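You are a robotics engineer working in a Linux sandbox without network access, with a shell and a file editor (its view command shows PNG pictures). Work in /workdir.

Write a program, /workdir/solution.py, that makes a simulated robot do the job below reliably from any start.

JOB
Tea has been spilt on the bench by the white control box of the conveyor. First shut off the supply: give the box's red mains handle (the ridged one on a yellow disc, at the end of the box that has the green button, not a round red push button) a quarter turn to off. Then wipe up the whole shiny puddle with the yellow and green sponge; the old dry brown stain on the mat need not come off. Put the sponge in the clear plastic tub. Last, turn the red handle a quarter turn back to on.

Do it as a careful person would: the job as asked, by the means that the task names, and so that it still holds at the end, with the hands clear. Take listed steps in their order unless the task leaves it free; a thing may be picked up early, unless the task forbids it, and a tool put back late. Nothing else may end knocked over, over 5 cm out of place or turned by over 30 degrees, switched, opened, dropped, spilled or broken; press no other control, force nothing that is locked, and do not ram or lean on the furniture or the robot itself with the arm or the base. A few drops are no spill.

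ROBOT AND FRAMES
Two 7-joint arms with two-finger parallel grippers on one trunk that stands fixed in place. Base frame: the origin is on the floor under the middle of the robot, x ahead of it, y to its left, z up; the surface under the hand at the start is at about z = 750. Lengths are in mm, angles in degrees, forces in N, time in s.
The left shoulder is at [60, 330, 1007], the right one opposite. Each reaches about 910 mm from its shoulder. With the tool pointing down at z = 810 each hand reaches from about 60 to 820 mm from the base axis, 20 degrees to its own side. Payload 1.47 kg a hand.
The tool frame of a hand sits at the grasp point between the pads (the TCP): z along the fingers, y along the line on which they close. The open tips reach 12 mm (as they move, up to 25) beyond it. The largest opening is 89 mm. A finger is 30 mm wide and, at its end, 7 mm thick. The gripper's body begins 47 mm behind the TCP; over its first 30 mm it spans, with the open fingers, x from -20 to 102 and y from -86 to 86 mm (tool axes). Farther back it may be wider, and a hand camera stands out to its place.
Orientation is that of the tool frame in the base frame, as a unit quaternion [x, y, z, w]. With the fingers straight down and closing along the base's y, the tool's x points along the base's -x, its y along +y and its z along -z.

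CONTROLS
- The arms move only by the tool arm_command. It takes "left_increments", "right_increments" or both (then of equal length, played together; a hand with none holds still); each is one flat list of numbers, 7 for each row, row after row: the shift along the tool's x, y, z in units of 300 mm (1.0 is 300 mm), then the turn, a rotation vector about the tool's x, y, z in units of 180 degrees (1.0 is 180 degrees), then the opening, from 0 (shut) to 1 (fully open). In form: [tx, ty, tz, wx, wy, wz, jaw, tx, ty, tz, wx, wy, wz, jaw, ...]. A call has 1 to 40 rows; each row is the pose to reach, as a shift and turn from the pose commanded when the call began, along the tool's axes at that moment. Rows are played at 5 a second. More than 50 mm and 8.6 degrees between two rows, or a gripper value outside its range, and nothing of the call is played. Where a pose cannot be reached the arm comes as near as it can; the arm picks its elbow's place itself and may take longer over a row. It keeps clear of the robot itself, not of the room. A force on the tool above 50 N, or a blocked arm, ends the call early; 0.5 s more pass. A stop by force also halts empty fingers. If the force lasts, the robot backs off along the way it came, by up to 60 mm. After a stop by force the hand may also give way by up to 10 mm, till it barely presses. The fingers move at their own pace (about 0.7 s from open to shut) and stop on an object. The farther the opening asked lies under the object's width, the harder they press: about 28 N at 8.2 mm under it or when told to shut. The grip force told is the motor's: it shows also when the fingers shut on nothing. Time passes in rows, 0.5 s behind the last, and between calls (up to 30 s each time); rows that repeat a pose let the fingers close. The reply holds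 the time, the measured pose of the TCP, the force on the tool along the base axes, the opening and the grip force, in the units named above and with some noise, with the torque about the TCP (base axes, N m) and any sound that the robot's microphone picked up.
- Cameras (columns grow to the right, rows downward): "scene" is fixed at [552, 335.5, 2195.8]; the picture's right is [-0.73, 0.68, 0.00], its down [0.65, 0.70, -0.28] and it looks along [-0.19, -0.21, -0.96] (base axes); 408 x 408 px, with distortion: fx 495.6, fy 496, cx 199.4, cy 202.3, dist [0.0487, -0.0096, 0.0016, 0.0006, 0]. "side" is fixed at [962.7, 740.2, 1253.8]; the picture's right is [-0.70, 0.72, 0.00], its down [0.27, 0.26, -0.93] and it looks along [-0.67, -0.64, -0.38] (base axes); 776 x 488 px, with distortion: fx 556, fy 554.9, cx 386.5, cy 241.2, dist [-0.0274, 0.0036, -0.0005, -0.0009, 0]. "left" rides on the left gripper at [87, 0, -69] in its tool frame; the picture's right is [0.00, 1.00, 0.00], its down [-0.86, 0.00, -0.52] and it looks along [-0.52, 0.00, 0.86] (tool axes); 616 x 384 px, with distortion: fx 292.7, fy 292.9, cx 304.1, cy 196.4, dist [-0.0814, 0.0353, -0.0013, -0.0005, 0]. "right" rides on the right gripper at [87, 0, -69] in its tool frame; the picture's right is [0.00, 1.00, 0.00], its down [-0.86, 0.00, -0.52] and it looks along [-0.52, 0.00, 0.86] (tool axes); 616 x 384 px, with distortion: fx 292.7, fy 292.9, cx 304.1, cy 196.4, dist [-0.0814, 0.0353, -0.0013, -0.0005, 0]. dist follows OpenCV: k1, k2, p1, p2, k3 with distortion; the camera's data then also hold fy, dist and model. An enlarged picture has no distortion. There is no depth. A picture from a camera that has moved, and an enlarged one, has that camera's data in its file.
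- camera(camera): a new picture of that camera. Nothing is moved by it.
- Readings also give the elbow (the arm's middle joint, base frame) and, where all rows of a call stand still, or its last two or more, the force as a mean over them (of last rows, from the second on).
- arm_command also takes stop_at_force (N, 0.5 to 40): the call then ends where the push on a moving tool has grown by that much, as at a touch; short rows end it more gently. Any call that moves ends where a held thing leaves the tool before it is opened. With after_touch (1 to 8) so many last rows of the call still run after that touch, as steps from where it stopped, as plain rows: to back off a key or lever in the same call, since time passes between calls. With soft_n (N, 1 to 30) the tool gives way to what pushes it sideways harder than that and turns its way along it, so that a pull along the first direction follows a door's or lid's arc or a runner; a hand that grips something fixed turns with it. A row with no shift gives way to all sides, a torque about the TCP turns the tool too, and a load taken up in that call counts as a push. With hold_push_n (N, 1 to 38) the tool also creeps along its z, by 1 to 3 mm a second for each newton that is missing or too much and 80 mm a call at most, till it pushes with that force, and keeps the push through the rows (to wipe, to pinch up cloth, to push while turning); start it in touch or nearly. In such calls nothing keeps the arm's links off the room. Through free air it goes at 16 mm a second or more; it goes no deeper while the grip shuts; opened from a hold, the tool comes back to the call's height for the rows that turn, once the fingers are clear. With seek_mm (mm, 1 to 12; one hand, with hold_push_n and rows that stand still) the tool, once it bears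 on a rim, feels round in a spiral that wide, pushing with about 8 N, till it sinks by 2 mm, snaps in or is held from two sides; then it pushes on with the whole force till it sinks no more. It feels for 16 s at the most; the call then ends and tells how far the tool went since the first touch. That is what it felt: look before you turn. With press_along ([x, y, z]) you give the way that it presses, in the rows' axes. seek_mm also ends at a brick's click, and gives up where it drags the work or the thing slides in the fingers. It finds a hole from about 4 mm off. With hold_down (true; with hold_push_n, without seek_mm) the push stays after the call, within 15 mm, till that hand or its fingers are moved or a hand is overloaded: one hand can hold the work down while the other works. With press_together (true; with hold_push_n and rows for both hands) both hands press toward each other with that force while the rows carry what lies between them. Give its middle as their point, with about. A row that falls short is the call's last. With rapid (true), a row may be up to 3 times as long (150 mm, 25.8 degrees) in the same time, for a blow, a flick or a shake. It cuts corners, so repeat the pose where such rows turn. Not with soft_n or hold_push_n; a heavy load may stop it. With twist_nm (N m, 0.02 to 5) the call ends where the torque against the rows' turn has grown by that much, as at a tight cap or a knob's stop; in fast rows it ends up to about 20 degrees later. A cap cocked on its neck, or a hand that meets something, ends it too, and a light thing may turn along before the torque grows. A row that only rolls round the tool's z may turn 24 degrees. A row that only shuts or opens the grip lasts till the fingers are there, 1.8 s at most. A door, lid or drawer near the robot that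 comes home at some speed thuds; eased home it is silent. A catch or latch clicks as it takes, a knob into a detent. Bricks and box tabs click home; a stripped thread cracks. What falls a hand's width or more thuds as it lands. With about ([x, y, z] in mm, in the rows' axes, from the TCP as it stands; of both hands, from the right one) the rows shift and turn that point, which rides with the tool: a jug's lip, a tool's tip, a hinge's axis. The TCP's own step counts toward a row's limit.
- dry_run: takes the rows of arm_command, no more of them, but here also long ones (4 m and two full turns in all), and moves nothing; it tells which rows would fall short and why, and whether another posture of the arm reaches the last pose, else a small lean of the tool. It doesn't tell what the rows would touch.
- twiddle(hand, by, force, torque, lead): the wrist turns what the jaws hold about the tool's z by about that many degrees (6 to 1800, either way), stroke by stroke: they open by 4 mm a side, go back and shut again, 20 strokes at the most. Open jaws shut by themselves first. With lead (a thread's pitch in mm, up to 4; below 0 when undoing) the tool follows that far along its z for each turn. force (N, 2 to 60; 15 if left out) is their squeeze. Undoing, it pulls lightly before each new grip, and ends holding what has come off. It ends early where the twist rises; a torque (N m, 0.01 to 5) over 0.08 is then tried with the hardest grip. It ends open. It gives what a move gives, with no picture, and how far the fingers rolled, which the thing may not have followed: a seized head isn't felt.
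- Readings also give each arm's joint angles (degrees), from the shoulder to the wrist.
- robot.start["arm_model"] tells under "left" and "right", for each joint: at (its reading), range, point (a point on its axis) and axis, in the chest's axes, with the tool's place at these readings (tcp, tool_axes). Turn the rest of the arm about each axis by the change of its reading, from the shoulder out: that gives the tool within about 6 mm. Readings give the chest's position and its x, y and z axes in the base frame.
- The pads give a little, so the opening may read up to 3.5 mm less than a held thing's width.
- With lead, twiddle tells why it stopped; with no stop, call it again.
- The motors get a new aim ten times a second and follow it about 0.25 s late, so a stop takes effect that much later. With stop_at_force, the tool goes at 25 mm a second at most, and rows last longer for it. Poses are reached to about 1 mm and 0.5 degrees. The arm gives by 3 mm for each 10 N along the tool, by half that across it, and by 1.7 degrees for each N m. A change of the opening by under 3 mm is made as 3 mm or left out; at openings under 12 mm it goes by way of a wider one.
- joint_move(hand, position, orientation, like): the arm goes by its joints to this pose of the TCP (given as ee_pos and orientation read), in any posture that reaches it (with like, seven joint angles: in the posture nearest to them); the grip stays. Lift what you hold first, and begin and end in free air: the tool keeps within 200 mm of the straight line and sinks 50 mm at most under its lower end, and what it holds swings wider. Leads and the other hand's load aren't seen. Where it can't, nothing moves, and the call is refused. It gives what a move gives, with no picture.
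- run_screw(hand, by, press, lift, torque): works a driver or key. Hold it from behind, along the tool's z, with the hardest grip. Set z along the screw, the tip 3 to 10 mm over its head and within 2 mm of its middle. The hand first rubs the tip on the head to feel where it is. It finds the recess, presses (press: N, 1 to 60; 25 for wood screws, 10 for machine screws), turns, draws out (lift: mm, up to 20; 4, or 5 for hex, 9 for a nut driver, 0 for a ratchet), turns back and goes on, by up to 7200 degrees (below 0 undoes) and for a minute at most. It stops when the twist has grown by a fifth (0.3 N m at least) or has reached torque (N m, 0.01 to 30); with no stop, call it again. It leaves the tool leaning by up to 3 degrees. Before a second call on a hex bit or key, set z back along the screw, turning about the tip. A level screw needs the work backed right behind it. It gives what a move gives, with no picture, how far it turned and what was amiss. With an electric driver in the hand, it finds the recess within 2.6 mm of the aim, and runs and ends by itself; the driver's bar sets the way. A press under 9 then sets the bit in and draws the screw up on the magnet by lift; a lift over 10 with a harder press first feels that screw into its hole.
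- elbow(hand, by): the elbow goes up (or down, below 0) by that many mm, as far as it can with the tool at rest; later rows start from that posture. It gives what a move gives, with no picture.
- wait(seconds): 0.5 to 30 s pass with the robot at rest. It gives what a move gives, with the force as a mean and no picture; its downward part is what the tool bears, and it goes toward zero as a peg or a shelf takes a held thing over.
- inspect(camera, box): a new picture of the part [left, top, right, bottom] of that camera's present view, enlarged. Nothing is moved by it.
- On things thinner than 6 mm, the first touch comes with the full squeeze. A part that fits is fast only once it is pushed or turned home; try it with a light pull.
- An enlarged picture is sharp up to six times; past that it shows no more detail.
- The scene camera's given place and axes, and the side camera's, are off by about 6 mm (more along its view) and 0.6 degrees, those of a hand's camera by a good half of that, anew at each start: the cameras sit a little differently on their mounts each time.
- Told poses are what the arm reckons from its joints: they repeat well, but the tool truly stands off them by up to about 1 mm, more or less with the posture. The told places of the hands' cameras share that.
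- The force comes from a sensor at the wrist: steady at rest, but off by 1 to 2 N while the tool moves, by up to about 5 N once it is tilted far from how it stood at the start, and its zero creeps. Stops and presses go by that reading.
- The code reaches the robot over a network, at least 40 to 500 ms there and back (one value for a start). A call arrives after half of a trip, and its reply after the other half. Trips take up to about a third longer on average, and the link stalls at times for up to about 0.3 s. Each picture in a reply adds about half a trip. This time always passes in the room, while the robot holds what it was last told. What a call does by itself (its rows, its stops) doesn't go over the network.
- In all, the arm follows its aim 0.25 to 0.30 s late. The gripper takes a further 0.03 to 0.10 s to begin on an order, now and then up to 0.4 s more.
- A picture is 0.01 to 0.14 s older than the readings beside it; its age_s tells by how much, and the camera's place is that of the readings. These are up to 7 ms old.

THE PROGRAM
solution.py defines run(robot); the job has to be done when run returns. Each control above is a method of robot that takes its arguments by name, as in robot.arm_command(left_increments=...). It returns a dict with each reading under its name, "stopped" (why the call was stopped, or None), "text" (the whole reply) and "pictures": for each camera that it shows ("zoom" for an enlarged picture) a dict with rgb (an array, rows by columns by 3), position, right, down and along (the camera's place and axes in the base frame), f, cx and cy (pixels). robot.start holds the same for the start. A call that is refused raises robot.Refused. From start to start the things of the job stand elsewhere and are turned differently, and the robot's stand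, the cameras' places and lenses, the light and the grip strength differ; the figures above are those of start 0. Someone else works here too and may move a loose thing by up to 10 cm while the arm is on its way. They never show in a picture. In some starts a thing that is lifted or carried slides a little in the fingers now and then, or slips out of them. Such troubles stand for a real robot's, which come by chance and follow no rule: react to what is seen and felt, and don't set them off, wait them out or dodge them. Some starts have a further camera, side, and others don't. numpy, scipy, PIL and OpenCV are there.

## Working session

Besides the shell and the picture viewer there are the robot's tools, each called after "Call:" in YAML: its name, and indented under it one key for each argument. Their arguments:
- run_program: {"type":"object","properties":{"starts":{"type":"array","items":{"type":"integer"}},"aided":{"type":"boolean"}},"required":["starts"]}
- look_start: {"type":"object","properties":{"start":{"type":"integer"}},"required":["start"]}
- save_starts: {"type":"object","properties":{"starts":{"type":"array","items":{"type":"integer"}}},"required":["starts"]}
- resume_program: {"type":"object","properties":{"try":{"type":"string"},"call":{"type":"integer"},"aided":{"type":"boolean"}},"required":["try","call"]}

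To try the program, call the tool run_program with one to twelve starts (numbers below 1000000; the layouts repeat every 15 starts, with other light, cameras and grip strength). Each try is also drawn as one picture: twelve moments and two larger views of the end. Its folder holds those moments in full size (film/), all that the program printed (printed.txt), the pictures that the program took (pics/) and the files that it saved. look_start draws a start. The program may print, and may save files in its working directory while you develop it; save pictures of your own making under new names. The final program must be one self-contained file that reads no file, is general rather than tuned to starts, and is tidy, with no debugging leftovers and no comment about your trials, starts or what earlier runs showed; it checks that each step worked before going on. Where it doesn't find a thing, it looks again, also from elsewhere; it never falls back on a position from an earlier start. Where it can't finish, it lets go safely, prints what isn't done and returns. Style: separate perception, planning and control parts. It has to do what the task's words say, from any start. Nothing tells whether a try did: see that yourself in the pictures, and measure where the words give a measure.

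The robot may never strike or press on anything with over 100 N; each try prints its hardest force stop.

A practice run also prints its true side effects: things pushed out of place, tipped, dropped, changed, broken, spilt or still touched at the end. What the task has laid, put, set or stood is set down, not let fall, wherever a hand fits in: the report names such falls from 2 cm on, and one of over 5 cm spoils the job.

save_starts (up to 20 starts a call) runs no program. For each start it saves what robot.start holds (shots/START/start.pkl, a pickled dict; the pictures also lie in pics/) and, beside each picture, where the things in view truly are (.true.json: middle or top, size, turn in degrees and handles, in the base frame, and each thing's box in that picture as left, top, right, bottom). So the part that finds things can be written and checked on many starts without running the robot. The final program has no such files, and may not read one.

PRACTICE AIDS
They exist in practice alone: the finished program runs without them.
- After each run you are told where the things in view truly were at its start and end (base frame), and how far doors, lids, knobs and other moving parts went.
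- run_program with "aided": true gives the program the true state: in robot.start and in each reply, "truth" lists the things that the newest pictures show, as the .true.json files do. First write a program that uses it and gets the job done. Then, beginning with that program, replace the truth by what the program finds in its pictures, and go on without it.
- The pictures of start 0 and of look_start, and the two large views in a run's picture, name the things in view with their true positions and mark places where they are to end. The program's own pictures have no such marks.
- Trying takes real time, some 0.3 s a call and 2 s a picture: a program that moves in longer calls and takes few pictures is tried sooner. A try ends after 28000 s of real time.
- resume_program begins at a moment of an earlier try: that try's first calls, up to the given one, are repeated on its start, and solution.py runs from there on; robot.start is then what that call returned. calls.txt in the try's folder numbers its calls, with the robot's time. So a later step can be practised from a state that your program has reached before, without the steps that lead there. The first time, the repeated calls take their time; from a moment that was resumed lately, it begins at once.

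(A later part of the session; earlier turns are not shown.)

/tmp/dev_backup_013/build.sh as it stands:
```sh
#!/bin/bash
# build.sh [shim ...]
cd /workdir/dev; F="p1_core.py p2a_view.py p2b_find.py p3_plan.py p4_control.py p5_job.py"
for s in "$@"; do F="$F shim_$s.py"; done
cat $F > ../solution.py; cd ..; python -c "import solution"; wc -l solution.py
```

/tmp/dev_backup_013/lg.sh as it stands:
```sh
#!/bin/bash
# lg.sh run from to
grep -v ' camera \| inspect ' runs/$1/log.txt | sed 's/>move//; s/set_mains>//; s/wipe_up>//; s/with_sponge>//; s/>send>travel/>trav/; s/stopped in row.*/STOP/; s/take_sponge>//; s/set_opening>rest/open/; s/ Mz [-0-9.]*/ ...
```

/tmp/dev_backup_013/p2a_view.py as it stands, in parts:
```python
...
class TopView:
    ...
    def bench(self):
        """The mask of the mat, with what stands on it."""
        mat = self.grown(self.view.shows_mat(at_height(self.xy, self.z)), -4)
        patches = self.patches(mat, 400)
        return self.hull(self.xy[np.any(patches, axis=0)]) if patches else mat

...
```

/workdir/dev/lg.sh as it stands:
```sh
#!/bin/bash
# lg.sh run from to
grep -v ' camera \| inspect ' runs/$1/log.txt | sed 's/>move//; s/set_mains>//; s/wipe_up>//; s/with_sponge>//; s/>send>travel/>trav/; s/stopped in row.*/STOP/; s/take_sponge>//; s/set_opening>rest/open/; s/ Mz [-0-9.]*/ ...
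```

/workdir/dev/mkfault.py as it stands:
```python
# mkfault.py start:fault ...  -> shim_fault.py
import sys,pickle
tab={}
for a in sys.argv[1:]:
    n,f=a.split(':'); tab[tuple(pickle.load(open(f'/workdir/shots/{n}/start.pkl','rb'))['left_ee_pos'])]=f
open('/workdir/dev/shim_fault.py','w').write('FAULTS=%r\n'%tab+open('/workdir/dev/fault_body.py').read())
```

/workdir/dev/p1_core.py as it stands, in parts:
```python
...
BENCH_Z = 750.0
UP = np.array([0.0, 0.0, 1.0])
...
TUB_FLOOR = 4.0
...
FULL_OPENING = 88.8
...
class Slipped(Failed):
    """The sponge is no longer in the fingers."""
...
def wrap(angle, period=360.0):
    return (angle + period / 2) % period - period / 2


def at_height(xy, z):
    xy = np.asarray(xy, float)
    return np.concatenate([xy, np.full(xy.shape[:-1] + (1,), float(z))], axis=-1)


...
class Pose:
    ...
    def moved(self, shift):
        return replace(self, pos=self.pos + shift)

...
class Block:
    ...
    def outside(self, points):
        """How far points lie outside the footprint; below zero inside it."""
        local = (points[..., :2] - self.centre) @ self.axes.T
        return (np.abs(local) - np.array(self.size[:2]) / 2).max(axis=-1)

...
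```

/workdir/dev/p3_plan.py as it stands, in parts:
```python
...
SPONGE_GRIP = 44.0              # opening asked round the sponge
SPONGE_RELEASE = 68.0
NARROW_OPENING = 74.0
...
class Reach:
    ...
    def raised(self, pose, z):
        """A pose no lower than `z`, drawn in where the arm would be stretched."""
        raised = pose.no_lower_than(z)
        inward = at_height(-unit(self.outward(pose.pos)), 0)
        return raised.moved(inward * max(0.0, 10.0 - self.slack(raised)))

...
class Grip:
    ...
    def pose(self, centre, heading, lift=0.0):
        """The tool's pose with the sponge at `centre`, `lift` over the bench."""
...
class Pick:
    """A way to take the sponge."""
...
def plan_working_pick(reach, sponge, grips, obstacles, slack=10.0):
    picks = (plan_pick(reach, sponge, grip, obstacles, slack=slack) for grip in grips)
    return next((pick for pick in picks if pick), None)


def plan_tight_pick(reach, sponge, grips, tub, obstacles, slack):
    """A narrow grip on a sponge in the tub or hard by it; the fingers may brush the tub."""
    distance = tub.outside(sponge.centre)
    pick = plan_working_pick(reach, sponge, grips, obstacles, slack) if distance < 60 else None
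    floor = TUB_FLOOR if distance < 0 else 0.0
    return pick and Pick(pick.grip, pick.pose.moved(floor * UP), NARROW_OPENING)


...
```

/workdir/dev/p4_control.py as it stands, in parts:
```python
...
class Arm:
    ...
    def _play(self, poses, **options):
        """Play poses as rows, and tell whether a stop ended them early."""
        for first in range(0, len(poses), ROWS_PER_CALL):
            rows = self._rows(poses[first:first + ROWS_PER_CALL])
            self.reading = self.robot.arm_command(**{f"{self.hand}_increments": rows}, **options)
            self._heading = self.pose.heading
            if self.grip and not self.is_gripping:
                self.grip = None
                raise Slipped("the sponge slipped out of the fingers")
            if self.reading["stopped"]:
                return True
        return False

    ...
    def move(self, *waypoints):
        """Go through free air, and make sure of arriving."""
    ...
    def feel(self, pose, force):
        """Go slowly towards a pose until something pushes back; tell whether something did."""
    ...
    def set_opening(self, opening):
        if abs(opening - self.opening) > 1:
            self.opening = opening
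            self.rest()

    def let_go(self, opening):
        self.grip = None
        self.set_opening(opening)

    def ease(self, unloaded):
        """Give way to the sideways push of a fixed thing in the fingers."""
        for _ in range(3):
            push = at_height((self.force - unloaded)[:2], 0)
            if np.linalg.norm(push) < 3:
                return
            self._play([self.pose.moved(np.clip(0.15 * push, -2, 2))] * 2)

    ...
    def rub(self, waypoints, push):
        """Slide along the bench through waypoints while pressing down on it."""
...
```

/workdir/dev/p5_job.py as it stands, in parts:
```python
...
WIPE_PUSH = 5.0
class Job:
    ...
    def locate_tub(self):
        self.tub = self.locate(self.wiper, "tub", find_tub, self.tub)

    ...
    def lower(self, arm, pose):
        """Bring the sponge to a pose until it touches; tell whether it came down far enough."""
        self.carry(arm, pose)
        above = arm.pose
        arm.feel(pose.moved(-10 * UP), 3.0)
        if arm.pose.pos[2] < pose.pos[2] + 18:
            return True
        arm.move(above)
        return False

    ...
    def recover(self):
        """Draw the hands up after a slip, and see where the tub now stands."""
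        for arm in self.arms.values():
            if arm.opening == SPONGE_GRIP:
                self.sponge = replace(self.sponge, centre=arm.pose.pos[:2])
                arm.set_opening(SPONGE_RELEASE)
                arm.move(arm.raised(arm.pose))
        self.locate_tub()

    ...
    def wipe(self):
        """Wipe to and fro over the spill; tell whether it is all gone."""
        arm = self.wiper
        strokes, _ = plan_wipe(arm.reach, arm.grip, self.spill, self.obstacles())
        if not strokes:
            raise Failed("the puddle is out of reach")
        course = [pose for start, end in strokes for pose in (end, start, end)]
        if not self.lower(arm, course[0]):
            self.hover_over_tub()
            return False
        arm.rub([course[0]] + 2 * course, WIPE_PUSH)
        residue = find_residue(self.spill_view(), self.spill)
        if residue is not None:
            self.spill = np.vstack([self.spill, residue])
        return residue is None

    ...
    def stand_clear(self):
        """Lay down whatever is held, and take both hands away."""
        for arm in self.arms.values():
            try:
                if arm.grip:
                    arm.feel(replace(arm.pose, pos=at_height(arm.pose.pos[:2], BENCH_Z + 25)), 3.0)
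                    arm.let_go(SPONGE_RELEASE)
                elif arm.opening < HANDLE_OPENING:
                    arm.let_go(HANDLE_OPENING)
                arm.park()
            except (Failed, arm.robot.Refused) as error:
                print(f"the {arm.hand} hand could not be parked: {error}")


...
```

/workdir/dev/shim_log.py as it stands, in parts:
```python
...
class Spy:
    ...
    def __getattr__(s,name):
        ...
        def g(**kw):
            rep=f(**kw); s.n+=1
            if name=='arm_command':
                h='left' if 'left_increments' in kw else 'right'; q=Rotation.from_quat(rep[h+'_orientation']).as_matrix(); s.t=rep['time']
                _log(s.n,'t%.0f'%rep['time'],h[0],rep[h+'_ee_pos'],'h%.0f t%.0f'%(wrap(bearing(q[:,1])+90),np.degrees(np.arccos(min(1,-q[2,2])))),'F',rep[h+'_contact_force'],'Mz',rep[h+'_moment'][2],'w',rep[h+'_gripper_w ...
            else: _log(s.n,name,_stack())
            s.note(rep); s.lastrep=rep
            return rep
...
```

```bash
cd /workdir/dev; python - <<'E'
def sub(f,a,b):
    s=open(f).read(); assert s.count(a)==1,(f,a,s.count(a)); open(f,'w').write(s.replace(a,b))
sub('p4_control.py','''            if self.grip and not self.is_gripping:
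                self.grip = None
                raise Slipped("the sponge slipped out of the fingers")
            if self.reading["stopped"]:
                return True
''','''            stopped = self.reading["stopped"] or ""
            if self.grip and ("left the tool" in stopped or not self.is_gripping):
                self.grip = None
                raise Slipped("the sponge slipped out of the fingers")
            if stopped:
                return True
''')
sub('p4_control.py','''    def ease(self, unloaded):''','''    def reseat(self, pose):
        """Take a deeper hold of the sponge while it stands on the bench."""
        grip, unloaded = self.grip, self._unloaded
        self.let_go(NARROW_OPENING)
        self.feel(pose, 4.0)
        self.set_opening(SPONGE_GRIP)
        self.grip, self._unloaded = grip, unloaded

    def lay_down(self):
        """Lower whatever is left in the fingers until it touches, and leave it there."""
        self.grip = None
        if self.is_gripping:
            self.feel(replace(self.pose, pos=at_height(self.pose.pos[:2], BENCH_Z + 32)), 3.0)
        self.set_opening(SPONGE_RELEASE)
        self.move(self.reach.raised(self.pose, self.pose.pos[2] + 30))
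        self.set_opening(FULL_OPENING)

    def ease(self, unloaded):''')
sub('p4_control.py','grip, unloaded = self.grip, self._unloaded\n','grip = self.grip\n')
sub('p4_control.py','self.grip, self._unloaded = grip, unloaded','self.grip = grip')
sub('p5_job.py','if arm.pose.pos[2] < pose.pos[2] + 18:','if arm.pose.pos[2] < pose.pos[2] + 28:')
sub('p5_job.py','''        arm.rub([course[0]] + 2 * course, WIPE_PUSH)
''','''        if arm.pose.pos[2] > course[0].pos[2] + 10:
            arm.reseat(course[0])
        arm.rub([course[0]] + 2 * course, WIPE_PUSH)
''')
sub('p5_job.py','''                arm.set_opening(SPONGE_RELEASE)
                arm.move(arm.raised(arm.pose))
        self.locate_tub()''','''                arm.lay_down()
        self.locate_tub()''')
sub('p5_job.py','"""Draw the hands up after a slip, and see where the tub now stands."""','"""Free the hand after a slip, and see where the tub now stands."""')
sub('p5_job.py','''                if arm.grip:
                    arm.feel(replace(arm.pose, pos=at_height(arm.pose.pos[:2], BENCH_Z + 25)), 3.0)
                    arm.let_go(SPONGE_RELEASE)
''','''                if arm.opening == SPONGE_GRIP:
                    arm.lay_down()
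''')
sub('p3_plan.py','''    distance = tub.outside(sponge.centre)
    pick = plan_working_pick(reach, sponge, grips, obstacles, slack) if distance < 60 else None
    floor = TUB_FLOOR if distance < 0 else 0.0
    return pick and Pick(pick.grip, pick.pose.moved(floor * UP), NARROW_OPENING)
''','''    if tub.outside(sponge.centre) > 60:
        return None
    floor = TUB_FLOOR if tub.outside(sponge.centre) < 0 else 0.0
    if floor and abs(wrap(sponge.heading - tub.heading, 180)) < 20:
        # The fingers only fit in near the tub's middle line.
        along, across = tub.axes @ (sponge.centre - tub.centre)
        sponge = replace(sponge, centre=tub.centre + [along, np.clip(across, -2, 2)] @ tub.axes)
    pick = plan_working_pick(reach, sponge, grips, obstacles, slack)
    return pick and Pick(pick.grip, pick.pose.moved(floor * UP), NARROW_OPENING)
''')
sub('shim_log.py',"(rep['stopped'] or '')[:60]","(rep['stopped'] or '')[:90]")
E
python mkfault.py 3:slip_tub 0:slide_back 2:slide 12:slip_tub 13:moved_tub 10:slip_view; cd ..; bash dev/build.sh log fault
```

```text
1449 solution.py
```

Call:
run_program:
  starts: [3,0,2,12,13,10]
  aided: true

```text
start 3: the program ran to its end; ended at 193 s after 119 calls; force stops 0; side effects: none; picture: runs/015_start3/film.png
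truly, at the start (base frame, mm): belt mains switch middle [720.0, -205.0, 815.0], turned to 90.0 degrees (shut 0.0, open 90.0); sponge middle [803.0, 88.0, 766.0]; clear plastic tub top [728.0, 373.0, 754.0], turned 0.0 degrees
truly, at the end (base frame, mm): belt mains switch middle [720.0, -205.0, 815.0], turned to 90.0 degrees (shut 0.0, open 90.0); sponge middle [728.0, 374.0, 770.0]; clear plastic tub top [728.0, 373.0, 754.0], turned 0.0 degrees; emergency stop middle [722.0, -455.0, 830.0], slid to 0.0 (shut 0.0, open 8.0); belt speed dial middle [720.0, -385.0, 815.0], turned to 60.0 degrees (shut 0.0, open 120.0); red stop button middle [720.0, -325.0, 814.0], slid to -0.0 (shut 0.0, open 4.0)
truly, parts that move: belt mains switch turns from 0 (shut) to 90 (open) degrees: 90 at the start, 0 to 90 on the way, 90 at the end; red stop button slides from 0 (shut) to 4 (open) mm: -0 at the start, -0 to -0 on the way, -0 at the end; green start button slides from 0 (shut) to 4 (open) mm: -0 at the start, -0 to -0 on the way, -0 at the end; belt speed dial turns from 0 (shut) to 120 (open) degrees: 60 at the start, 60 to 60 on the way, 60 at the end; emergency stop slides from 0 (shut) to 8 (open) mm: 0 at the start, 0 to 0 on the way, 0 at the end; counter reset button slides from 0 (shut) to 4 (open) mm: -0 at the start, -0 to -0 on the way, -0 at the end; line lamp switch turns from 0 (shut) to 90 (open) degrees: 90 at the start, 90 to 90 on the way, 90 at the end; digital scale tare button slides from 0 (shut) to 2 (open) mm: -0 at the start, -0 to -0 on the way, -0 at the end
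FAULT slip_tub
done: turn the mains off
done: wipe up the puddle
fault injected
the sponge slipped out of the fingers; taking it again
done: put the sponge in the tub
done: turn the mains back on

start 0: the program ran to its end; ended at 279 s after 138 calls; force stops 0; side effects: none; picture: runs/015_start0/film.png
truly, at the start (base frame, mm): belt mains switch middle [420.0, -255.0, 815.0], turned to 90.0 degrees (shut 0.0, open 90.0); sponge middle [649.0, 288.0, 766.0]; clear plastic tub top [357.0, 357.0, 754.0], turned -93.0 degrees; green start button middle [420.0, -320.0, 814.0], slid to -0.0 (shut 0.0, open 4.0); clear plastic tub middle [357.0, 357.0, 778.0], turned -93.0 degrees; red stop button middle [420.0, -375.0, 814.0], slid to -0.0 (shut 0.0, open 4.0); belt speed dial middle [420.0, -435.0, 815.0], turned to 60.0 degrees (shut 0.0, open 120.0); counter reset button middle [492.0, -442.0, 814.0], slid to -0.0 (shut 0.0, open 4.0); black watch shell middle [633.0, -238.0, 759.0], turned -88.0 degrees; emergency stop middle [422.0, -505.0, 830.0], slid to 0.0 (shut 0.0, open 8.0)
truly, at the end (base frame, mm): belt mains switch middle [420.0, -255.0, 815.0], turned to 90.0 degrees (shut 0.0, open 90.0); sponge middle [357.0, 354.0, 770.0]; clear plastic tub top [357.0, 357.0, 754.0], turned -93.0 degrees; red stop button middle [420.0, -375.0, 814.0], slid to -0.0 (shut 0.0, open 4.0); belt speed dial middle [420.0, -435.0, 815.0], turned to 60.0 degrees (shut 0.0, open 120.0); emergency stop middle [422.0, -505.0, 830.0], slid to 0.0 (shut 0.0, open 8.0); green start button middle [420.0, -320.0, 814.0], slid to -0.0 (shut 0.0, open 4.0); counter reset button middle [492.0, -442.0, 814.0], slid to -0.0 (shut 0.0, open 4.0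); clear plastic tub middle [357.0, 357.0, 778.0], turned -93.0 degrees; line lamp switch middle [488.0, -505.0, 815.0], turned to 90.0 degrees (shut 0.0, open 90.0); dusting brush middle [610.0, 490.0, 758.0], turned -20.0 degrees; black watch shell middle [637.0, -348.0, 759.0], turned -96.0 degrees; black watch shell middle [635.0, -295.0, 759.0], turned -95.0 degrees; black watch shell middle [633.0, -238.0, 759.0], turned -88.0 degrees
truly, parts that move: belt mains switch turns from 0 (shut) to 90 (open) degrees: 90 at the start, 0 to 90 on the way, 90 at the end; green start button slides from 0 (shut) to 4 (open) mm: -0 at the start, -0 to -0 on the way, -0 at the end; red stop button slides from 0 (shut) to 4 (open) mm: -0 at the start, -0 to -0 on the way, -0 at the end; belt speed dial turns from 0 (shut) to 120 (open) degrees: 60 at the start, 60 to 60 on the way, 60 at the end; counter reset button slides from 0 (shut) to 4 (open) mm: -0 at the start, -0 to -0 on the way, -0 at the end; emergency stop slides from 0 (shut) to 8 (open) mm: 0 at the start, 0 to 0 on the way, 0 at the end; digital scale tare button slides from 0 (shut) to 2 (open) mm: -0 at the start, -0 to -0 on the way, -0 at the end; line lamp switch turns from 0 (shut) to 90 (open) degrees: 90 at the start, 90 to 90 on the way, 90 at the end
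FAULT slide_back
done: turn the mains off
fault injected
the sponge slipped out of the fingers; taking it again
done: wipe up the puddle
done: put the sponge in the tub
done: turn the mains back on

start 2: the program ran to its end; ended at 238 s after 141 calls; force stops 0; side effects: none; picture: runs/015_start2/film.png
truly, at the start (base frame, mm): belt mains switch middle [620.0, -155.0, 815.0], turned to 90.0 degrees (shut 0.0, open 90.0); sponge middle [674.0, 129.0, 766.0]; clear plastic tub top [623.0, 403.0, 754.0], turned -9.0 degrees; emergency stop middle [622.0, -405.0, 830.0], slid to 0.0 (shut 0.0, open 8.0); line lamp switch middle [688.0, -405.0, 815.0], turned to 90.0 degrees (shut 0.0, open 90.0)
truly, at the end (base frame, mm): belt mains switch middle [620.0, -155.0, 815.0], turned to 89.9 degrees (shut 0.0, open 90.0); sponge middle [621.0, 401.0, 770.0]; clear plastic tub top [623.0, 403.0, 754.0], turned -9.0 degrees; emergency stop middle [622.0, -405.0, 830.0], slid to 0.0 (shut 0.0, open 8.0); belt speed dial middle [620.0, -335.0, 815.0], turned to 60.0 degrees (shut 0.0, open 120.0); red stop button middle [620.0, -275.0, 814.0], slid to -0.0 (shut 0.0, open 4.0); clear plastic tub middle [623.0, 403.0, 778.0], turned -9.0 degrees; green start button middle [620.0, -220.0, 814.0], slid to -0.0 (shut 0.0, open 4.0); line lamp switch middle [688.0, -405.0, 815.0], turned to 90.0 degrees (shut 0.0, open 90.0); counter reset button middle [692.0, -342.0, 814.0], slid to -0.0 (shut 0.0, open 4.0)
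truly, parts that move: belt mains switch turns from 0 (shut) to 90 (open) degrees: 90 at the start, 0 to 90 on the way, 89.9 at the end; emergency stop slides from 0 (shut) to 8 (open) mm: 0 at the start, 0 to 0 on the way, 0 at the end; line lamp switch turns from 0 (shut) to 90 (open) degrees: 90 at the start, 90 to 90 on the way, 90 at the end; belt speed dial turns from 0 (shut) to 120 (open) degrees: 60 at the start, 60 to 60 on the way, 60 at the end; red stop button slides from 0 (shut) to 4 (open) mm: -0 at the start, -0 to -0 on the way, -0 at the end; green start button slides from 0 (shut) to 4 (open) mm: -0 at the start, -0 to -0 on the way, -0 at the end; counter reset button slides from 0 (shut) to 4 (open) mm: -0 at the start, -0 to -0 on the way, -0 at the end; digital scale tare button slides from 0 (shut) to 2 (open) mm: -0 at the start, -0 to -0 on the way, -0 at the end
FAULT slide
done: turn the mains off
fault injected
the sponge slipped out of the fingers; taking it again
done: wipe up the puddle
done: put the sponge in the tub
done: turn the mains back on

start 12: the program ran to its end; ended at 243 s after 144 calls; force stops 0; side effects: sponge was dropped, not set down; sponge was let fall 7 cm into its place; picture: runs/015_start12/film.png
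truly, at the start (base frame, mm): belt mains switch middle [670.0, -205.0, 815.0], turned to 90.0 degrees (shut 0.0, open 90.0); sponge middle [927.0, 257.0, 766.0]; clear plastic tub top [606.0, 219.0, 754.0], turned -96.0 degrees; green start button middle [670.0, -270.0, 814.0], slid to -0.0 (shut 0.0, open 4.0); red stop button middle [670.0, -325.0, 814.0], slid to -0.0 (shut 0.0, open 4.0); belt speed dial middle [670.0, -385.0, 815.0], turned to 60.0 degrees (shut 0.0, open 120.0); emergency stop middle [672.0, -455.0, 830.0], slid to 0.0 (shut 0.0, open 8.0); clear plastic tub middle [606.0, 219.0, 778.0], turned -96.0 degrees; counter reset button middle [742.0, -392.0, 814.0], slid to -0.0 (shut 0.0, open 4.0)
truly, at the end (base frame, mm): belt mains switch middle [670.0, -205.0, 815.0], turned to 89.9 degrees (shut 0.0, open 90.0); sponge middle [618.0, 227.0, 770.0]; clear plastic tub top [608.0, 217.0, 754.0], turned -96.0 degrees; emergency stop middle [672.0, -455.0, 830.0], slid to 0.0 (shut 0.0, open 8.0); belt speed dial middle [670.0, -385.0, 815.0], turned to 60.0 degrees (shut 0.0, open 120.0); red stop button middle [670.0, -325.0, 814.0], slid to -0.0 (shut 0.0, open 4.0); green start button middle [670.0, -270.0, 814.0], slid to -0.0 (shut 0.0, open 4.0); clear plastic tub middle [608.0, 217.0, 778.0], turned -96.0 degrees
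truly, parts that move: belt mains switch turns from 0 (shut) to 90 (open) degrees: 90 at the start, -0 to 90 on the way, 89.9 at the end; green start button slides from 0 (shut) to 4 (open) mm: -0 at the start, -0 to -0 on the way, -0 at the end; red stop button slides from 0 (shut) to 4 (open) mm: -0 at the start, -0 to -0 on the way, -0 at the end; belt speed dial turns from 0 (shut) to 120 (open) degrees: 60 at the start, 60 to 60 on the way, 60 at the end; emergency stop slides from 0 (shut) to 8 (open) mm: 0 at the start, 0 to 0 on the way, 0 at the end; counter reset button slides from 0 (shut) to 4 (open) mm: -0 at the start, -0 to -0 on the way, -0 at the end; line lamp switch turns from 0 (shut) to 90 (open) degrees: 90 at the start, 90 to 90 on the way, 90 at the end; digital scale tare button slides from 0 (shut) to 2 (open) mm: -0 at the start, -0 to -0 on the way, -0 at the end
FAULT slip_tub
done: turn the mains off
done: wipe up the puddle
fault injected
the sponge slipped out of the fingers; taking it again
done: put the sponge in the tub
done: turn the mains back on

start 13: the program ran to its end; ended at 202 s after 109 calls; force stops 0; side effects: none; picture: runs/015_start13/film.png
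truly, at the start (base frame, mm): belt mains switch middle [670.0, -155.0, 815.0], turned to 90.0 degrees (shut 0.0, open 90.0); sponge middle [763.0, 9.0, 766.0]; clear plastic tub top [645.0, 199.0, 754.0], turned 110.0 degrees
truly, at the end (base frame, mm): belt mains switch middle [670.0, -155.0, 815.0], turned to 90.0 degrees (shut 0.0, open 90.0); sponge middle [641.0, 199.0, 770.0]; clear plastic tub top [647.0, 200.0, 754.0], turned 111.0 degrees; emergency stop middle [672.0, -405.0, 830.0], slid to 0.0 (shut 0.0, open 8.0); belt speed dial middle [670.0, -335.0, 815.0], turned to 60.0 degrees (shut 0.0, open 120.0); red stop button middle [670.0, -275.0, 814.0], slid to -0.0 (shut 0.0, open 4.0); green start button middle [670.0, -220.0, 814.0], slid to -0.0 (shut 0.0, open 4.0)
truly, parts that move: belt mains switch turns from 0 (shut) to 90 (open) degrees: 90 at the start, 0.2 to 90 on the way, 90 at the end; green start button slides from 0 (shut) to 4 (open) mm: -0 at the start, -0 to -0 on the way, -0 at the end; red stop button slides from 0 (shut) to 4 (open) mm: -0 at the start, -0 to -0 on the way, -0 at the end; belt speed dial turns from 0 (shut) to 120 (open) degrees: 60 at the start, 60 to 60 on the way, 60 at the end; emergency stop slides from 0 (shut) to 8 (open) mm: 0 at the start, 0 to 0 on the way, 0 at the end; counter reset button slides from 0 (shut) to 4 (open) mm: -0 at the start, -0 to -0 on the way, -0 at the end; line lamp switch turns from 0 (shut) to 90 (open) degrees: 90 at the start, 90 to 90 on the way, 90 at the end; digital scale tare button slides from 0 (shut) to 2 (open) mm: -0 at the start, -0 to -0 on the way, -0 at the end
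FAULT moved_tub
done: turn the mains off
fault injected
done: wipe up the puddle
done: put the sponge in the tub
done: turn the mains back on

start 10: the program ran to its end; ended at 266 s after 152 calls; force stops 0; side effects: none; picture: runs/015_start10/film.png
truly, at the start (base frame, mm): belt mains switch middle [670.0, -255.0, 815.0], turned to 90.0 degrees (shut 0.0, open 90.0); sponge middle [817.0, -66.0, 766.0]; clear plastic tub top [615.0, 213.0, 754.0], turned -44.0 degrees; clear plastic tub middle [615.0, 213.0, 778.0], turned -44.0 degrees
truly, at the end (base frame, mm): belt mains switch middle [670.0, -255.0, 815.0], turned to 90.0 degrees (shut 0.0, open 90.0); sponge middle [612.0, 216.0, 770.0]; clear plastic tub top [615.0, 213.0, 754.0], turned -44.0 degrees; red stop button middle [670.0, -375.0, 814.0], slid to -0.0 (shut 0.0, open 4.0); belt speed dial middle [670.0, -435.0, 815.0], turned to 60.0 degrees (shut 0.0, open 120.0); emergency stop middle [672.0, -505.0, 830.0], slid to 0.0 (shut 0.0, open 8.0); green start button middle [670.0, -320.0, 814.0], slid to -0.0 (shut 0.0, open 4.0); clear plastic tub middle [615.0, 213.0, 778.0], turned -44.0 degrees
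truly, parts that move: belt mains switch turns from 0 (shut) to 90 (open) degrees: 90 at the start, 0 to 90 on the way, 90 at the end; green start button slides from 0 (shut) to 4 (open) mm: -0 at the start, -0 to -0 on the way, -0 at the end; red stop button slides from 0 (shut) to 4 (open) mm: -0 at the start, -0 to -0 on the way, -0 at the end; belt speed dial turns from 0 (shut) to 120 (open) degrees: 60 at the start, 60 to 60 on the way, 60 at the end; counter reset button slides from 0 (shut) to 4 (open) mm: -0 at the start, -0 to -0 on the way, -0 at the end; emergency stop slides from 0 (shut) to 8 (open) mm: 0 at the start, 0 to 0 on the way, 0 at the end; line lamp switch turns from 0 (shut) to 90 (open) degrees: 90 at the start, 90 to 90 on the way, 90 at the end; digital scale tare button slides from 0 (shut) to 2 (open) mm: -0 at the start, -0 to -0 on the way, -0 at the end
FAULT slip_view
done: turn the mains off
fault injected
the sponge slipped out of the fingers; taking it again
done: wipe up the puddle
done: put the sponge in the tub
done: turn the mains back on
```

```bash
cd /workdir; bash dev/lg.sh 015_start12 | sed -n '/FAULT/,$p' | cut -c1-125 | head -44; echo; bash dev/lg.sh 015_start2 | sed -n '/wipe>lower>feel/,/recover/p' | grep -v truth | cut -c1-125 | head -24; echo;  bash dev/lg.sh 015_start0 | sed -n '/wipe>lower>feel/,/recover/p' | grep -v truth| cut -c1-125 | head -30
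```

```text
   FAULT drop
94 t168 l [610.3, 227.8, 865.6] h-96 t25 F [0.2, 0.2, 1.0] w 43.5 0.1 j [-22, 55, -77] set_down>lower>feel>rest>_drop  
95 t169 l [610.3, 227.8, 865.6] h-96 t25 F [0.2, 0.2, 0.6] w 67.5 0.1 j [-22, 55, -77] recover>lay_down>set_opening>open  
96 t170 l [609.3, 227.4, 895.2] h-96 t25 F [0.3, 0.6, 0.6] w 67.5 0.0 j [-20, 58, -77] put_away>recover>lay_down  
97 t171 l [610.4, 227.3, 895.0] h-96 t25 F [0.1, -0.1, 0.8] w 89.0 0.1 j [-20, 58, -77] recover>lay_down>set_opening>open  
98 t175 l [560.3, 231.8, 961.0] h-11 t25 F [0.3, 0.0, 0.8] w 89.0 0.0 j [-18, 27, 13] locate>view_of>trav  
       find_tub -> (([607.8, 217.4]), np.float64(83.8), )
100 t176 l [561.3, 236.6, 961.0] h-10 t25 F [0.2, 0.0, 0.6] w 89.0 0.0 j [-18, 28, 14] locate>view_of>trav  
       find_sponge -> (([615.5, 240.3]), np.float64(79.5), )
102 t180 l [610.2, 227.9, 884.2] h80 t15 F [0.2, 0.0, 0.8] w 89.0 0.0 j [11, 57, 85] grasp>trav  
       find_sponge -> (([616.9, 237.7]), np.float64(79.5), )
104 t182 l [610.0, 227.7, 884.5] h79 t15 F [0.1, 0.1, 1.1] w 73.6 0.1 j [11, 57, 85] grasp>set_opening>open  
105 t183 l [611.7, 235.7, 841.3] h79 t15 F [0.3, 0.2, 0.9] w 73.6 0.0 j [13, 51, 85] put_away>grasp  
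106 t184 l [611.5, 235.4, 841.4] h79 t15 F [0.3, 0.2, 0.8] w 73.6 0.0 j [13, 51, 85] grasp>feel>rest  
107 t187 l [611.2, 233.6, 791.2] h79 t15 F [0.3, -0.2, 1.3] w 73.6 0.5 j [16, 46, 84] put_away>grasp>feel  
       find_sponge -> (([616. , 237.5]), np.float64(79.1), )
109 t188 l [611.8, 233.9, 793.5] h79 t15 F [-0.1, -0.5, 4.4] w 46.1 6.5 j [16, 45, 84] grasp>set_opening>open  
      truth sponge [613.0, 243.0, 770.0] 
110 t193 l [608.9, 224.4, 865.7] h-45 t15 F [-0.1, -0.1, 0.5] w 45.4 4.5 j [31, 38, -59] stow>hover_over_tub>carry  
      truth sponge [615.0, 217.0, 837.0] 
111 t195 l [607.9, 221.2, 868.7] h-96 t15 F [0.2, 0.2, 0.4] w 45.4 5.2 j [34, 60, -111] stow>hover_over_tub>carry  
      truth sponge [606.0, 211.0, 840.0] 
       find_tub -> (([609.8, 222.6]), np.float64(84.2), )
113 t197 l [610.1, 226.7, 864.8] h-96 t15 F [0.3, 0.0, 0.7] w 45.4 4.6 j [35, 59, -112] stow>set_down>lower>carry  
      truth sponge [608.0, 216.0, 837.0] 
114 t198 l [610.1, 226.6, 865.1] h-96 t15 F [0.2, 0.0, 0.7] w 45.4 4.6 j [35, 59, -112] stow>set_down>lower>feel>rest  
115 t202 l [610.9, 226.1, 796.9] h-96 t15 F [0.7, 0.4, 2.3] w 45.4 5.7 j [45, 54, -119] stow>set_down>lower>feel STOP
      truth sponge [609.0, 215.0, 771.0] 
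116 t203 l [610.9, 226.0, 797.1] h-96 t15 F [0.4, 0.6, 2.1] w 45.4 5.3 j [45, 54, -119] stow>set_down>lower>feel>rest  
117 t204 l [610.4, 225.9, 796.4] h-96 t15 F [0.5, 0.0, 0.7] w 67.5 0.0 j [45, 54, -119] set_down>let_go>set_opening>open  
118 t205 l [610.4, 226.4, 874.3] h-96 t15 F [0.1, 0.3, 0.5] w 67.5 0.0 j [38, 62, -113] put_away>stow>set_down  
      truth sponge [618.0, 227.0, 770.0] 
119 t208 l [561.8, 231.5, 961.5] h-11 t25 F [0.0, 0.0, 0.7] w 67.5 0.0 j [-12, 27, 8] locate>view_of>trav  
120 t210 l [561.9, 231.4, 961.4] h-11 t25 F [0.1, 0.0, 0.6] w 89.0 0.0 j [-12, 27, 8] locate>view_of>set_opening>open  
       find_sponge -> (([618.2, 228.4]), np.float64(89.4), )
122 t211 l [560.5, 232.3, 960.1] h-11 t25 F [0.2, 0.1, 0.3] w 89.0 0.0 j [-12, 27, 9] locate>view_of>trav  
       find_tub -> (([607.6, 217.1]), np.float64(83.7), )
124 t214 l [360.4, 400.6, 1068.1] h-0 t0 F [0.3, -0.3, 0.5] w 89.0 0.1 j [-22, 88, 11] handle_view>send>park>travel  
125 t217 r [621.0, -216.6, 905.3] h12 t25 F [-0.1, 0.2, -1.1] w 89.0 0.0 j [18, 21, -13] pointer>handle_view>trav  
       disc_centre -> (2,)
       read_pointer -> 45.4
128 t220 r [669.1, -206.4, 874.3] h45 t0 F [-0.5, 0.3, -0.7] w 89.0 0.1 j [17, 62, -43] turn_handle>trav  
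129 t221 r [669.1, -206.3, 874.4] h45 t0 F [-0.3, 0.0, -0.5] w 29.4 0.0 j [17, 62, -43] turn_handle>set_opening>open  
130 t222 r [669.1, -206.2, 874.4] h45 t0 F [-0.4, 0.2, -0.9] w 29.4 0.0 j [17, 62, -43] turn_handle  

51 t82 l [580.9, 96.9, 865.5] h-31 t15 F [-0.3, 0.4, 0.0] w 45.2 3.0 j [-1, 30, -7] wipe>lower>feel>rest  
52 t86 l [580.5, 96.8, 799.7] h-31 t15 F [-0.1, 0.5, 1.6] w 45.5 3.9 j [-4, 21, -5] wipe>lower>feel STOP
53 t87 l [580.4, 97.9, 799.6] h-31 t15 F [0.0, 0.1, 1.7] w 45.5 4.5 j [-3, 21, -5] wipe>lower>feel>rest  
54 t88 l [580.4, 97.9, 799.6] h-31 t15 F [-0.3, 0.5, -0.2] w 74.2 0.0 j [-3, 21, -5] reseat>let_go>set_opening>open  
55 t90 l [580.4, 97.9, 799.5] h-31 t15 F [-0.4, 0.4, -0.1] w 74.2 0.0 j [-3, 21, -5] wipe>reseat>feel>rest  
56 t91 l [580.5, 97.0, 786.6] h-31 t15 F [-0.2, 0.4, 0.0] w 74.2 0.1 j [-3, 19, -5] wipe>reseat>feel  
57 t92 l [580.8, 97.0, 789.3] h-31 t16 F [-0.8, 0.8, 3.2] w 45.9 6.5 j [-3, 18, -5] wipe>reseat>set_opening>open  
58 t93 l [580.8, 96.9, 789.3] h-31 t15 F [-0.5, 0.5, 3.3] w 45.9 5.8 j [-3, 20, -5] wipe>rub  
59 t94 l [580.9, 96.8, 788.8] h-31 t15 F [-0.5, 0.7, 3.9] w 45.9 6.4 j [-3, 19, -5] wipe>rub  
60 t97 l [517.9, -7.2, 786.3] h-31 t15 F [2.1, 4.6, 4.7] w 45.9 5.8 j [-9, 19, 13] wipe>rub  
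61 t100 l [575.7, 88.3, 785.1] h-31 t15 F [-3.3, -4.7, 5.4] w 45.9 7.0 j [-2, 19, -5] wipe>rub  
62 t102 l [616.3, 77.9, 786.2] h-31 t14 F [-5.9, 0.3, 6.2] w 46.5 7.3 j [-4, 24, -4] wipe>rub  
63 t105 l [559.7, -26.3, 787.2] h-30 t16 F [2.4, 5.1, 4.7] w 45.9 6.4 j [-9, 23, 12] wipe>rub  
64 t108 l [612.4, 63.5, 785.6] h-32 t15 F [-3.2, -4.4, 5.1] w 45.9 6.4 j [-4, 23, -4] wipe>rub  
65 t110 l [585.2, 100.0, 787.4] h-31 t16 F [3.2, -4.1, 4.8] w 45.9 6.1 j [-4, 18, -5] wipe>rub  
66 t114 l [516.6, -3.0, 787.2] h-31 t15 F [2.5, 5.0, 5.2] w 45.9 6.2 j [-10, 19, 14] wipe>rub  
67 t117 l [574.8, 87.7, 785.0] h-32 t15 F [-3.4, -4.9, 5.5] w 45.9 6.6 j [-3, 19, -5] wipe>rub  
68 t118 l [617.7, 76.2, 787.9] h-31 t15 F [-5.4, -1.8, 7.8] w 45.9 6.1 j [-4, 24, -4] wipe>rub  
69 t121 l [583.3, 10.2, 801.7] h-30 t16 F [1.3, 3.0, 8.4] w 44.9 3.1 j [-9, 24, 8] wipe>rub STOP
70 t122 l [583.4, 10.1, 803.0] h-30 t16 F [1.6, 3.2, 7.5] w 44.9 2.9 j [-7, 24, 6] recover>lay_down>feel>rest  
91 t151 l [579.5, 97.0, 862.8] h-31 t15 F [-0.1, 0.7, -0.5] w 45.5 5.2 j [-5, 30, -3] wipe>lower>feel>rest  
92 t155 l [581.3, 97.1, 792.7] h-31 t15 F [-0.2, 1.0, 0.7] w 45.5 6.1 j [-10, 20, -1] wipe>lower>feel STOP
93 t156 l [580.9, 96.9, 792.8] h-31 t15 F [0.0, 1.0, 0.8] w 45.5 6.0 j [-10, 20, -1] wipe>lower>feel>rest  
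94 t156 l [579.9, 97.3, 791.8] h-31 t15 F [0.7, 1.1, 1.7] w 45.5 5.7 j [-9, 20, -1] wipe>rub  

49 t101 l [402.3, -14.7, 863.5] h-53 t15 F [0.1, 0.3, -0.2] w 45.2 2.7 j [6, 25, -13] wipe>lower>feel>rest  
50 t105 l [402.7, -15.6, 799.1] h-53 t15 F [-0.1, 0.3, 1.8] w 45.6 3.4 j [14, 14, -19] wipe>lower>feel STOP
51 t107 l [402.3, -15.7, 799.3] h-53 t15 F [-0.1, 0.5, 1.5] w 45.6 3.6 j [15, 14, -20] wipe>lower>feel>rest  
52 t108 l [402.1, -15.2, 798.3] h-53 t15 F [0.0, 0.1, -0.2] w 74.3 0.0 j [15, 14, -20] reseat>let_go>set_opening>open  
53 t109 l [402.1, -15.3, 798.4] h-53 t15 F [0.0, 0.1, -0.1] w 74.3 0.0 j [14, 14, -19] wipe>reseat>feel>rest  
54 t111 l [401.4, -14.6, 787.0] h-53 t15 F [0.1, 0.2, 0.0] w 74.3 0.1 j [17, 12, -22] wipe>reseat>feel  
55 t112 l [402.4, -15.3, 789.6] h-53 t15 F [-1.1, 1.3, 4.1] w 46.1 6.4 j [16, 12, -22] wipe>reseat>set_opening>open  
56 t113 l [401.8, -15.6, 789.0] h-53 t15 F [-0.6, 1.3, 4.4] w 46.1 6.1 j [16, 12, -21] wipe>rub  
57 t114 l [401.8, -15.1, 788.9] h-53 t15 F [-0.8, 0.9, 4.3] w 46.1 6.4 j [15, 12, -20] wipe>rub  
58 t118 l [305.0, -88.0, 786.2] h-53 t15 F [4.0, 3.3, 4.5] w 45.6 6.4 j [4, 11, 4] wipe>rub  
59 t122 l [395.7, -20.8, 785.1] h-54 t15 F [-4.2, -2.9, 4.6] w 45.6 6.3 j [16, 12, -21] wipe>rub  
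60 t124 l [429.8, -46.9, 784.4] h-53 t15 F [-5.0, 3.4, 5.6] w 46.1 6.9 j [13, 16, -18] wipe>rub  
61 t127 l [336.3, -126.2, 785.1] h-52 t15 F [4.1, 3.4, 4.7] w 46.1 6.1 j [5, 15, 3] wipe>rub  
62 t130 l [421.9, -58.5, 784.6] h-54 t15 F [-4.4, -3.6, 4.9] w 46.1 6.5 j [13, 16, -18] wipe>rub  
63 t132 l [405.4, -15.1, 786.2] h-53 t16 F [-0.3, -3.6, 6.7] w 45.6 5.4 j [12, 11, -19] wipe>rub  
64 t135 l [349.8, -58.1, 797.8] h-52 t16 F [1.9, 2.9, 8.7] w 44.8 3.5 j [1, 11, 1] wipe>rub STOP
65 t137 l [350.9, -58.1, 799.5] h-52 t16 F [2.5, 2.7, 8.6] w 44.4 3.0 j [4, 12, -2] recover>lay_down>feel>rest  
88 t174 l [401.4, -14.8, 865.0] h-53 t15 F [-0.1, 0.2, -0.2] w 45.6 4.9 j [7, 25, -14] wipe>lower>feel>rest  
89 t179 l [402.3, -15.4, 792.7] h-53 t15 F [0.3, 0.3, 1.3] w 46.1 5.7 j [24, 14, -27] wipe>lower>feel STOP
90 t180 l [402.2, -15.4, 792.3] h-53 t15 F [0.3, 0.4, 1.5] w 46.1 6.4 j [25, 14, -28] wipe>lower>feel>rest  
91 t181 l [401.7, -14.8, 791.9] h-53 t15 F [0.7, -0.2, 1.8] w 46.1 5.7 j [24, 14, -27] wipe>rub  
92 t182 l [401.8, -14.8, 790.7] h-53 t15 F [0.5, -0.2, 2.6] w 46.1 6.2 j [24, 14, -27] wipe>rub  
93 t186 l [304.9, -87.6, 788.3] h-53 t15 F [3.8, 3.2, 4.2] w 46.1 6.0 j [14, 13, -2] wipe>rub  
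94 t189 l [395.1, -21.4, 787.5] h-54 t15 F [-4.1, -3.0, 4.4] w 46.3 5.6 j [24, 13, -27] wipe>rub  
95 t191 l [429.8, -47.4, 787.2] h-53 t15 F [-4.6, 3.5, 5.4] w 46.3 6.9 j [21, 17, -24] wipe>rub  
96 t195 l [335.7, -125.8, 788.2] h-53 t15 F [3.7, 3.3, 4.3] w 46.3 7.0 j [15, 16, -4] wipe>rub  
97 t198 l [422.9, -57.4, 787.3] h-54 t15 F [-3.9, -2.8, 4.6] w 46.3 6.5 j [21, 17, -24] wipe>rub  
98 t200 l [405.5, -15.7, 788.2] h-53 t16 F [1.9, -4.5, 4.6] w 46.3 6.5 j [21, 12, -25] wipe>rub  
99 t204 l [304.4, -84.3, 787.4] h-53 t14 F [4.0, 3.1, 4.6] w 46.3 6.5 j [8, 13, 1] wipe>rub  
100 t207 l [395.2, -20.6, 787.1] h-54 t15 F [-4.3, -3.1, 4.7] w 46.3 7.2 j [21, 13, -25] wipe>rub  
```

```bash
cd /workdir; grep -n "^11[5-8] " runs/015_start12/calls.txt; cat > solution.py <<'E'
import numpy as np, cv2
from scipy.spatial.transform import Rotation
def run(robot):
    r=robot.start; ims=[]
    def sp(r): return [(t['centre'],t.get('yaw'),np.round(t.get('corners',0)).tolist() if t['name']=='sponge' else '') for t in r.get('truth',[]) if t['name']=='sponge']
    def shot():
        q=robot.camera(camera='left'); ims.append(q['pictures']['left']['rgb']); print(sp(q))
    def mv(dz,n,w):
        nonlocal r
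        R=Rotation.from_quat(r['left_orientation']).as_matrix()
        rows=[x for k in range(n) for x in (*(np.array([0,0,dz*(k+1)/n])@R/300),0,0,0,w/88.8)]
        r=robot.arm_command(left_increments=[float(x) for x in rows]); print(r['left_ee_pos'],r['left_gripper_width'],r['left_gripper_force'],r['left_contact_force'],r['stopped'],[k for k in r if 'sound' in k or 'hear' in k])
    shot(); mv(0,2,68); shot(); mv(10,1,68); shot(); mv(68,2,68); shot()
    cv2.imwrite('seq.png',np.vstack([np.hstack(ims[:2]),np.hstack(ims[2:])])[:,:,::-1])
E
```

```text
115:115 201.8 s arm_command
116:116 202.9 s arm_command
117:117 203.9 s arm_command
118:118 205.0 s arm_command
```

Call:
resume_program:
  try: "015_start12"
  call: 116
  aided: true

```text
start 12: the program ran to its end; ended at 207 s after 7 calls; force stops 0; side effects: sponge was dropped, not set down; sponge was let fall 7 cm into its place; picture: runs/016_start12/film.png
truly, at the start (base frame, mm): belt mains switch middle [670.0, -205.0, 815.0], turned to 90.0 degrees (shut 0.0, open 90.0); sponge middle [927.0, 257.0, 766.0]; clear plastic tub top [606.0, 219.0, 754.0], turned -96.0 degrees; green start button middle [670.0, -270.0, 814.0], slid to -0.0 (shut 0.0, open 4.0); red stop button middle [670.0, -325.0, 814.0], slid to -0.0 (shut 0.0, open 4.0); belt speed dial middle [670.0, -385.0, 815.0], turned to 60.0 degrees (shut 0.0, open 120.0); emergency stop middle [672.0, -455.0, 830.0], slid to 0.0 (shut 0.0, open 8.0); clear plastic tub middle [606.0, 219.0, 778.0], turned -96.0 degrees; counter reset button middle [742.0, -392.0, 814.0], slid to -0.0 (shut 0.0, open 4.0)
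truly, at the end (base frame, mm): belt mains switch middle [670.0, -205.0, 815.0], turned to -0.0 degrees (shut 0.0, open 90.0); sponge middle [609.0, 216.0, 770.0]; clear plastic tub top [608.0, 217.0, 754.0], turned -96.0 degrees; clear plastic tub middle [608.0, 217.0, 778.0], turned -96.0 degrees; digital scale tare button middle [914.0, 5.0, 769.0], slid to -0.0 (shut 0.0, open 2.0); emergency stop middle [672.0, -455.0, 830.0], slid to 0.0 (shut 0.0, open 8.0); belt speed dial middle [670.0, -385.0, 815.0], turned to 60.0 degrees (shut 0.0, open 120.0); red stop button middle [670.0, -325.0, 814.0], slid to -0.0 (shut 0.0, open 4.0); green start button middle [670.0, -270.0, 814.0], slid to -0.0 (shut 0.0, open 4.0); dusting brush middle [860.0, 550.0, 758.0], turned -20.0 degrees; digital scale middle [1000.0, 60.0, 759.0], turned -90.0 degrees
truly, parts that move: belt mains switch turns from 0 (shut) to 90 (open) degrees: 90 at the start, -0 to 90 on the way, -0 at the end; green start button slides from 0 (shut) to 4 (open) mm: -0 at the start, -0 to -0 on the way, -0 at the end; red stop button slides from 0 (shut) to 4 (open) mm: -0 at the start, -0 to -0 on the way, -0 at the end; belt speed dial turns from 0 (shut) to 120 (open) degrees: 60 at the start, 60 to 60 on the way, 60 at the end; emergency stop slides from 0 (shut) to 8 (open) mm: 0 at the start, 0 to 0 on the way, 0 at the end; counter reset button slides from 0 (shut) to 4 (open) mm: -0 at the start, -0 to -0 on the way, -0 at the end; line lamp switch turns from 0 (shut) to 90 (open) degrees: 90 at the start, 90 to 90 on the way, 90 at the end; digital scale tare button slides from 0 (shut) to 2 (open) mm: -0 at the start, -0 to -0 on the way, -0 at the end
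[([609.0, 215.0, 771.0], None, [[646.0, 254.0, 760.0], [584.0, 263.0, 759.0], [572.0, 176.0, 758.0], [633.0, 167.0, 758.0]])]
[610.3, 225.9, 796.4] 67.5 0.1 [0.1, 0.3, 0.5] None []
[([609.0, 216.0, 770.0], None, [[644.0, 257.0, 757.0], [585.0, 265.0, 757.0], [573.0, 176.0, 771.0], [632.0, 168.0, 757.0]])]
[610.0, 225.9, 806.0] 67.5 0.0 [0.1, 0.3, 0.8] None []
[([609.0, 216.0, 770.0], None, [[644.0, 257.0, 757.0], [585.0, 265.0, 757.0], [573.0, 176.0, 771.0], [632.0, 168.0, 757.0]])]
[610.5, 226.1, 874.4] 67.5 0.1 [0.1, 0.2, 0.4] None []
[([609.0, 216.0, 770.0], None, [[644.0, 257.0, 757.0], [585.0, 265.0, 757.0], [573.0, 176.0, 771.0], [632.0, 168.0, 757.0]])]
```

```bash
cd /workdir; bash dev/lg.sh 015_start3 | sed -n '/FAULT/,$p' | cut -c1-125 | sed -n 7,34p; bash dev/lg.sh 015_start12 | grep -B14 FAULT | cut -c1-125
```

```text
       find_tub -> (([724.1, 373.8]), np.float64(-0.4), )
77 t134 l [670.7, 371.1, 960.9] h4 t25 F [0.9, -0.2, 0.4] w 88.8 0.1 j [4, 30, -2] locate>view_of>trav  
       find_sponge -> (([726.5, 380.8]), np.float64(0.3), )
79 t136 l [714.3, 375.8, 883.8] h0 t15 F [0.4, 0.3, 0.6] w 88.8 0.1 j [8, 40, -9] grasp>trav  
       find_sponge -> (([727.4, 381.1]), np.float64(0.6), )
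81 t138 l [714.1, 375.8, 884.3] h0 t15 F [0.2, 0.1, 0.4] w 74.0 0.0 j [8, 40, -9] grasp>set_opening>open  
82 t139 l [723.1, 375.5, 841.4] h0 t15 F [-0.1, 0.1, 0.5] w 74.0 0.1 j [9, 36, -9] put_away>grasp  
83 t140 l [723.3, 375.4, 841.4] h0 t15 F [0.2, -0.3, 0.4] w 74.0 0.1 j [9, 36, -9] grasp>feel>rest  
84 t143 l [724.0, 374.9, 792.2] h0 t15 F [0.9, -1.3, 2.4] w 73.7 0.1 j [12, 30, -11] put_away>grasp>feel  
       find_sponge -> (([729.1, 378.7]), np.float64(0.2), )
86 t145 l [723.8, 377.4, 793.2] h1 t15 F [-0.6, 0.1, 4.6] w 45.6 6.5 j [12, 31, -11] grasp>set_opening>open  
87 t147 l [720.9, 372.8, 866.8] h-0 t15 F [0.4, 0.0, 0.1] w 44.8 5.1 j [10, 39, -11] stow>hover_over_tub>carry  
      truth sponge [730.0, 373.0, 839.0] 
       find_tub -> (([723.8, 373.7]), np.float64(-0.3), )
89 t148 l [720.0, 373.9, 865.5] h-0 t15 F [0.2, 0.2, 0.3] w 44.8 5.0 j [10, 39, -11] stow>set_down>lower>carry  
90 t150 l [720.0, 373.9, 865.6] h-0 t15 F [0.4, 0.1, 0.2] w 44.8 4.6 j [10, 39, -11] stow>set_down>lower>feel>rest  
91 t153 l [720.5, 374.0, 796.6] h-0 t15 F [-0.1, 0.2, 2.2] w 45.1 5.9 j [11, 31, -12] stow>set_down>lower>feel STOP
      truth sponge [729.0, 374.0, 771.0] 
92 t154 l [720.2, 374.1, 797.0] h-0 t15 F [0.2, 0.1, 2.1] w 45.1 5.3 j [12, 31, -12] stow>set_down>lower>feel>rest  
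93 t156 l [720.1, 374.2, 795.9] h-0 t15 F [0.0, 0.0, 0.5] w 68.3 0.1 j [12, 31, -12] set_down>let_go>set_opening>open  
94 t157 l [719.5, 372.6, 873.3] h-0 t15 F [0.4, 0.0, 0.6] w 68.3 0.2 j [9, 39, -10] put_away>stow>set_down  
95 t160 l [674.3, 370.8, 962.3] h4 t25 F [0.2, 0.1, 0.4] w 68.3 0.1 j [5, 31, -3] locate>view_of>trav  
96 t161 l [675.5, 370.9, 962.1] h4 t25 F [0.2, 0.1, 0.5] w 88.8 0.1 j [5, 31, -3] locate>view_of>set_opening>open  
       find_sponge -> (([723.4, 375.1]), np.float64(-1.1), )
98 t163 l [674.2, 370.9, 960.7] h4 t25 F [0.1, -0.1, 0.5] w 88.8 0.0 j [5, 31, -3] locate>view_of>trav  
       find_tub -> (([724.4, 373.7]), np.float64(-0.5), )
100 t166 l [358.5, 400.6, 1065.2] h0 t0 F [0.0, 0.1, 0.2] w 88.8 0.1 j [-7, 83, -4] handle_view>send>park>travel  
101 t169 r [670.1, -213.7, 905.0] h11 t25 F [0.4, -0.6, 0.4] w 88.8 0.0 j [-10, 24, 7] pointer>handle_view>trav  
86 t157 l [658.1, 10.9, 787.9] h-33 t25 F [-2.5, -4.3, 5.3] w 46.1 6.4 j [-36, 18, 17] wipe>rub  
      truth sponge [663.0, 2.0, 766.0] 
87 t160 l [720.4, 47.5, 861.9] h-74 t25 F [0.2, 0.4, 0.7] w 45.4 4.8 j [-25, 49, -44] wipe>spill_view>carry  
      truth sponge [723.0, 39.0, 835.0] 
88 t161 l [718.4, 41.8, 866.7] h-74 t25 F [0.5, 0.7, 0.5] w 45.4 4.8 j [-24, 50, -44] wipe>spill_view>carry  
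      truth sponge [720.0, 33.0, 839.0] 
       find_residue -> None
90 t164 l [606.2, 224.9, 868.7] h-96 t25 F [0.2, 0.2, 0.5] w 45.4 4.9 j [-22, 55, -77] stow>hover_over_tub>carry  
      truth sponge [605.0, 215.0, 842.0] 
       find_tub -> (([609.3, 221.9]), np.float64(83.9), )
92 t166 l [610.3, 227.8, 865.6] h-96 t25 F [0.4, 0.2, 0.7] w 45.4 4.7 j [-22, 55, -77] stow>set_down>lower>carry  
      truth sponge [609.0, 219.0, 838.0] 
93 t167 l [610.3, 227.8, 865.6] h-96 t25 F [0.3, 0.3, 0.9] w 69.4 0.2 j [-22, 55, -77] set_down>lower>feel>rest>_drop  
      truth sponge [616.0, 240.0, 770.0] 
   FAULT drop
```

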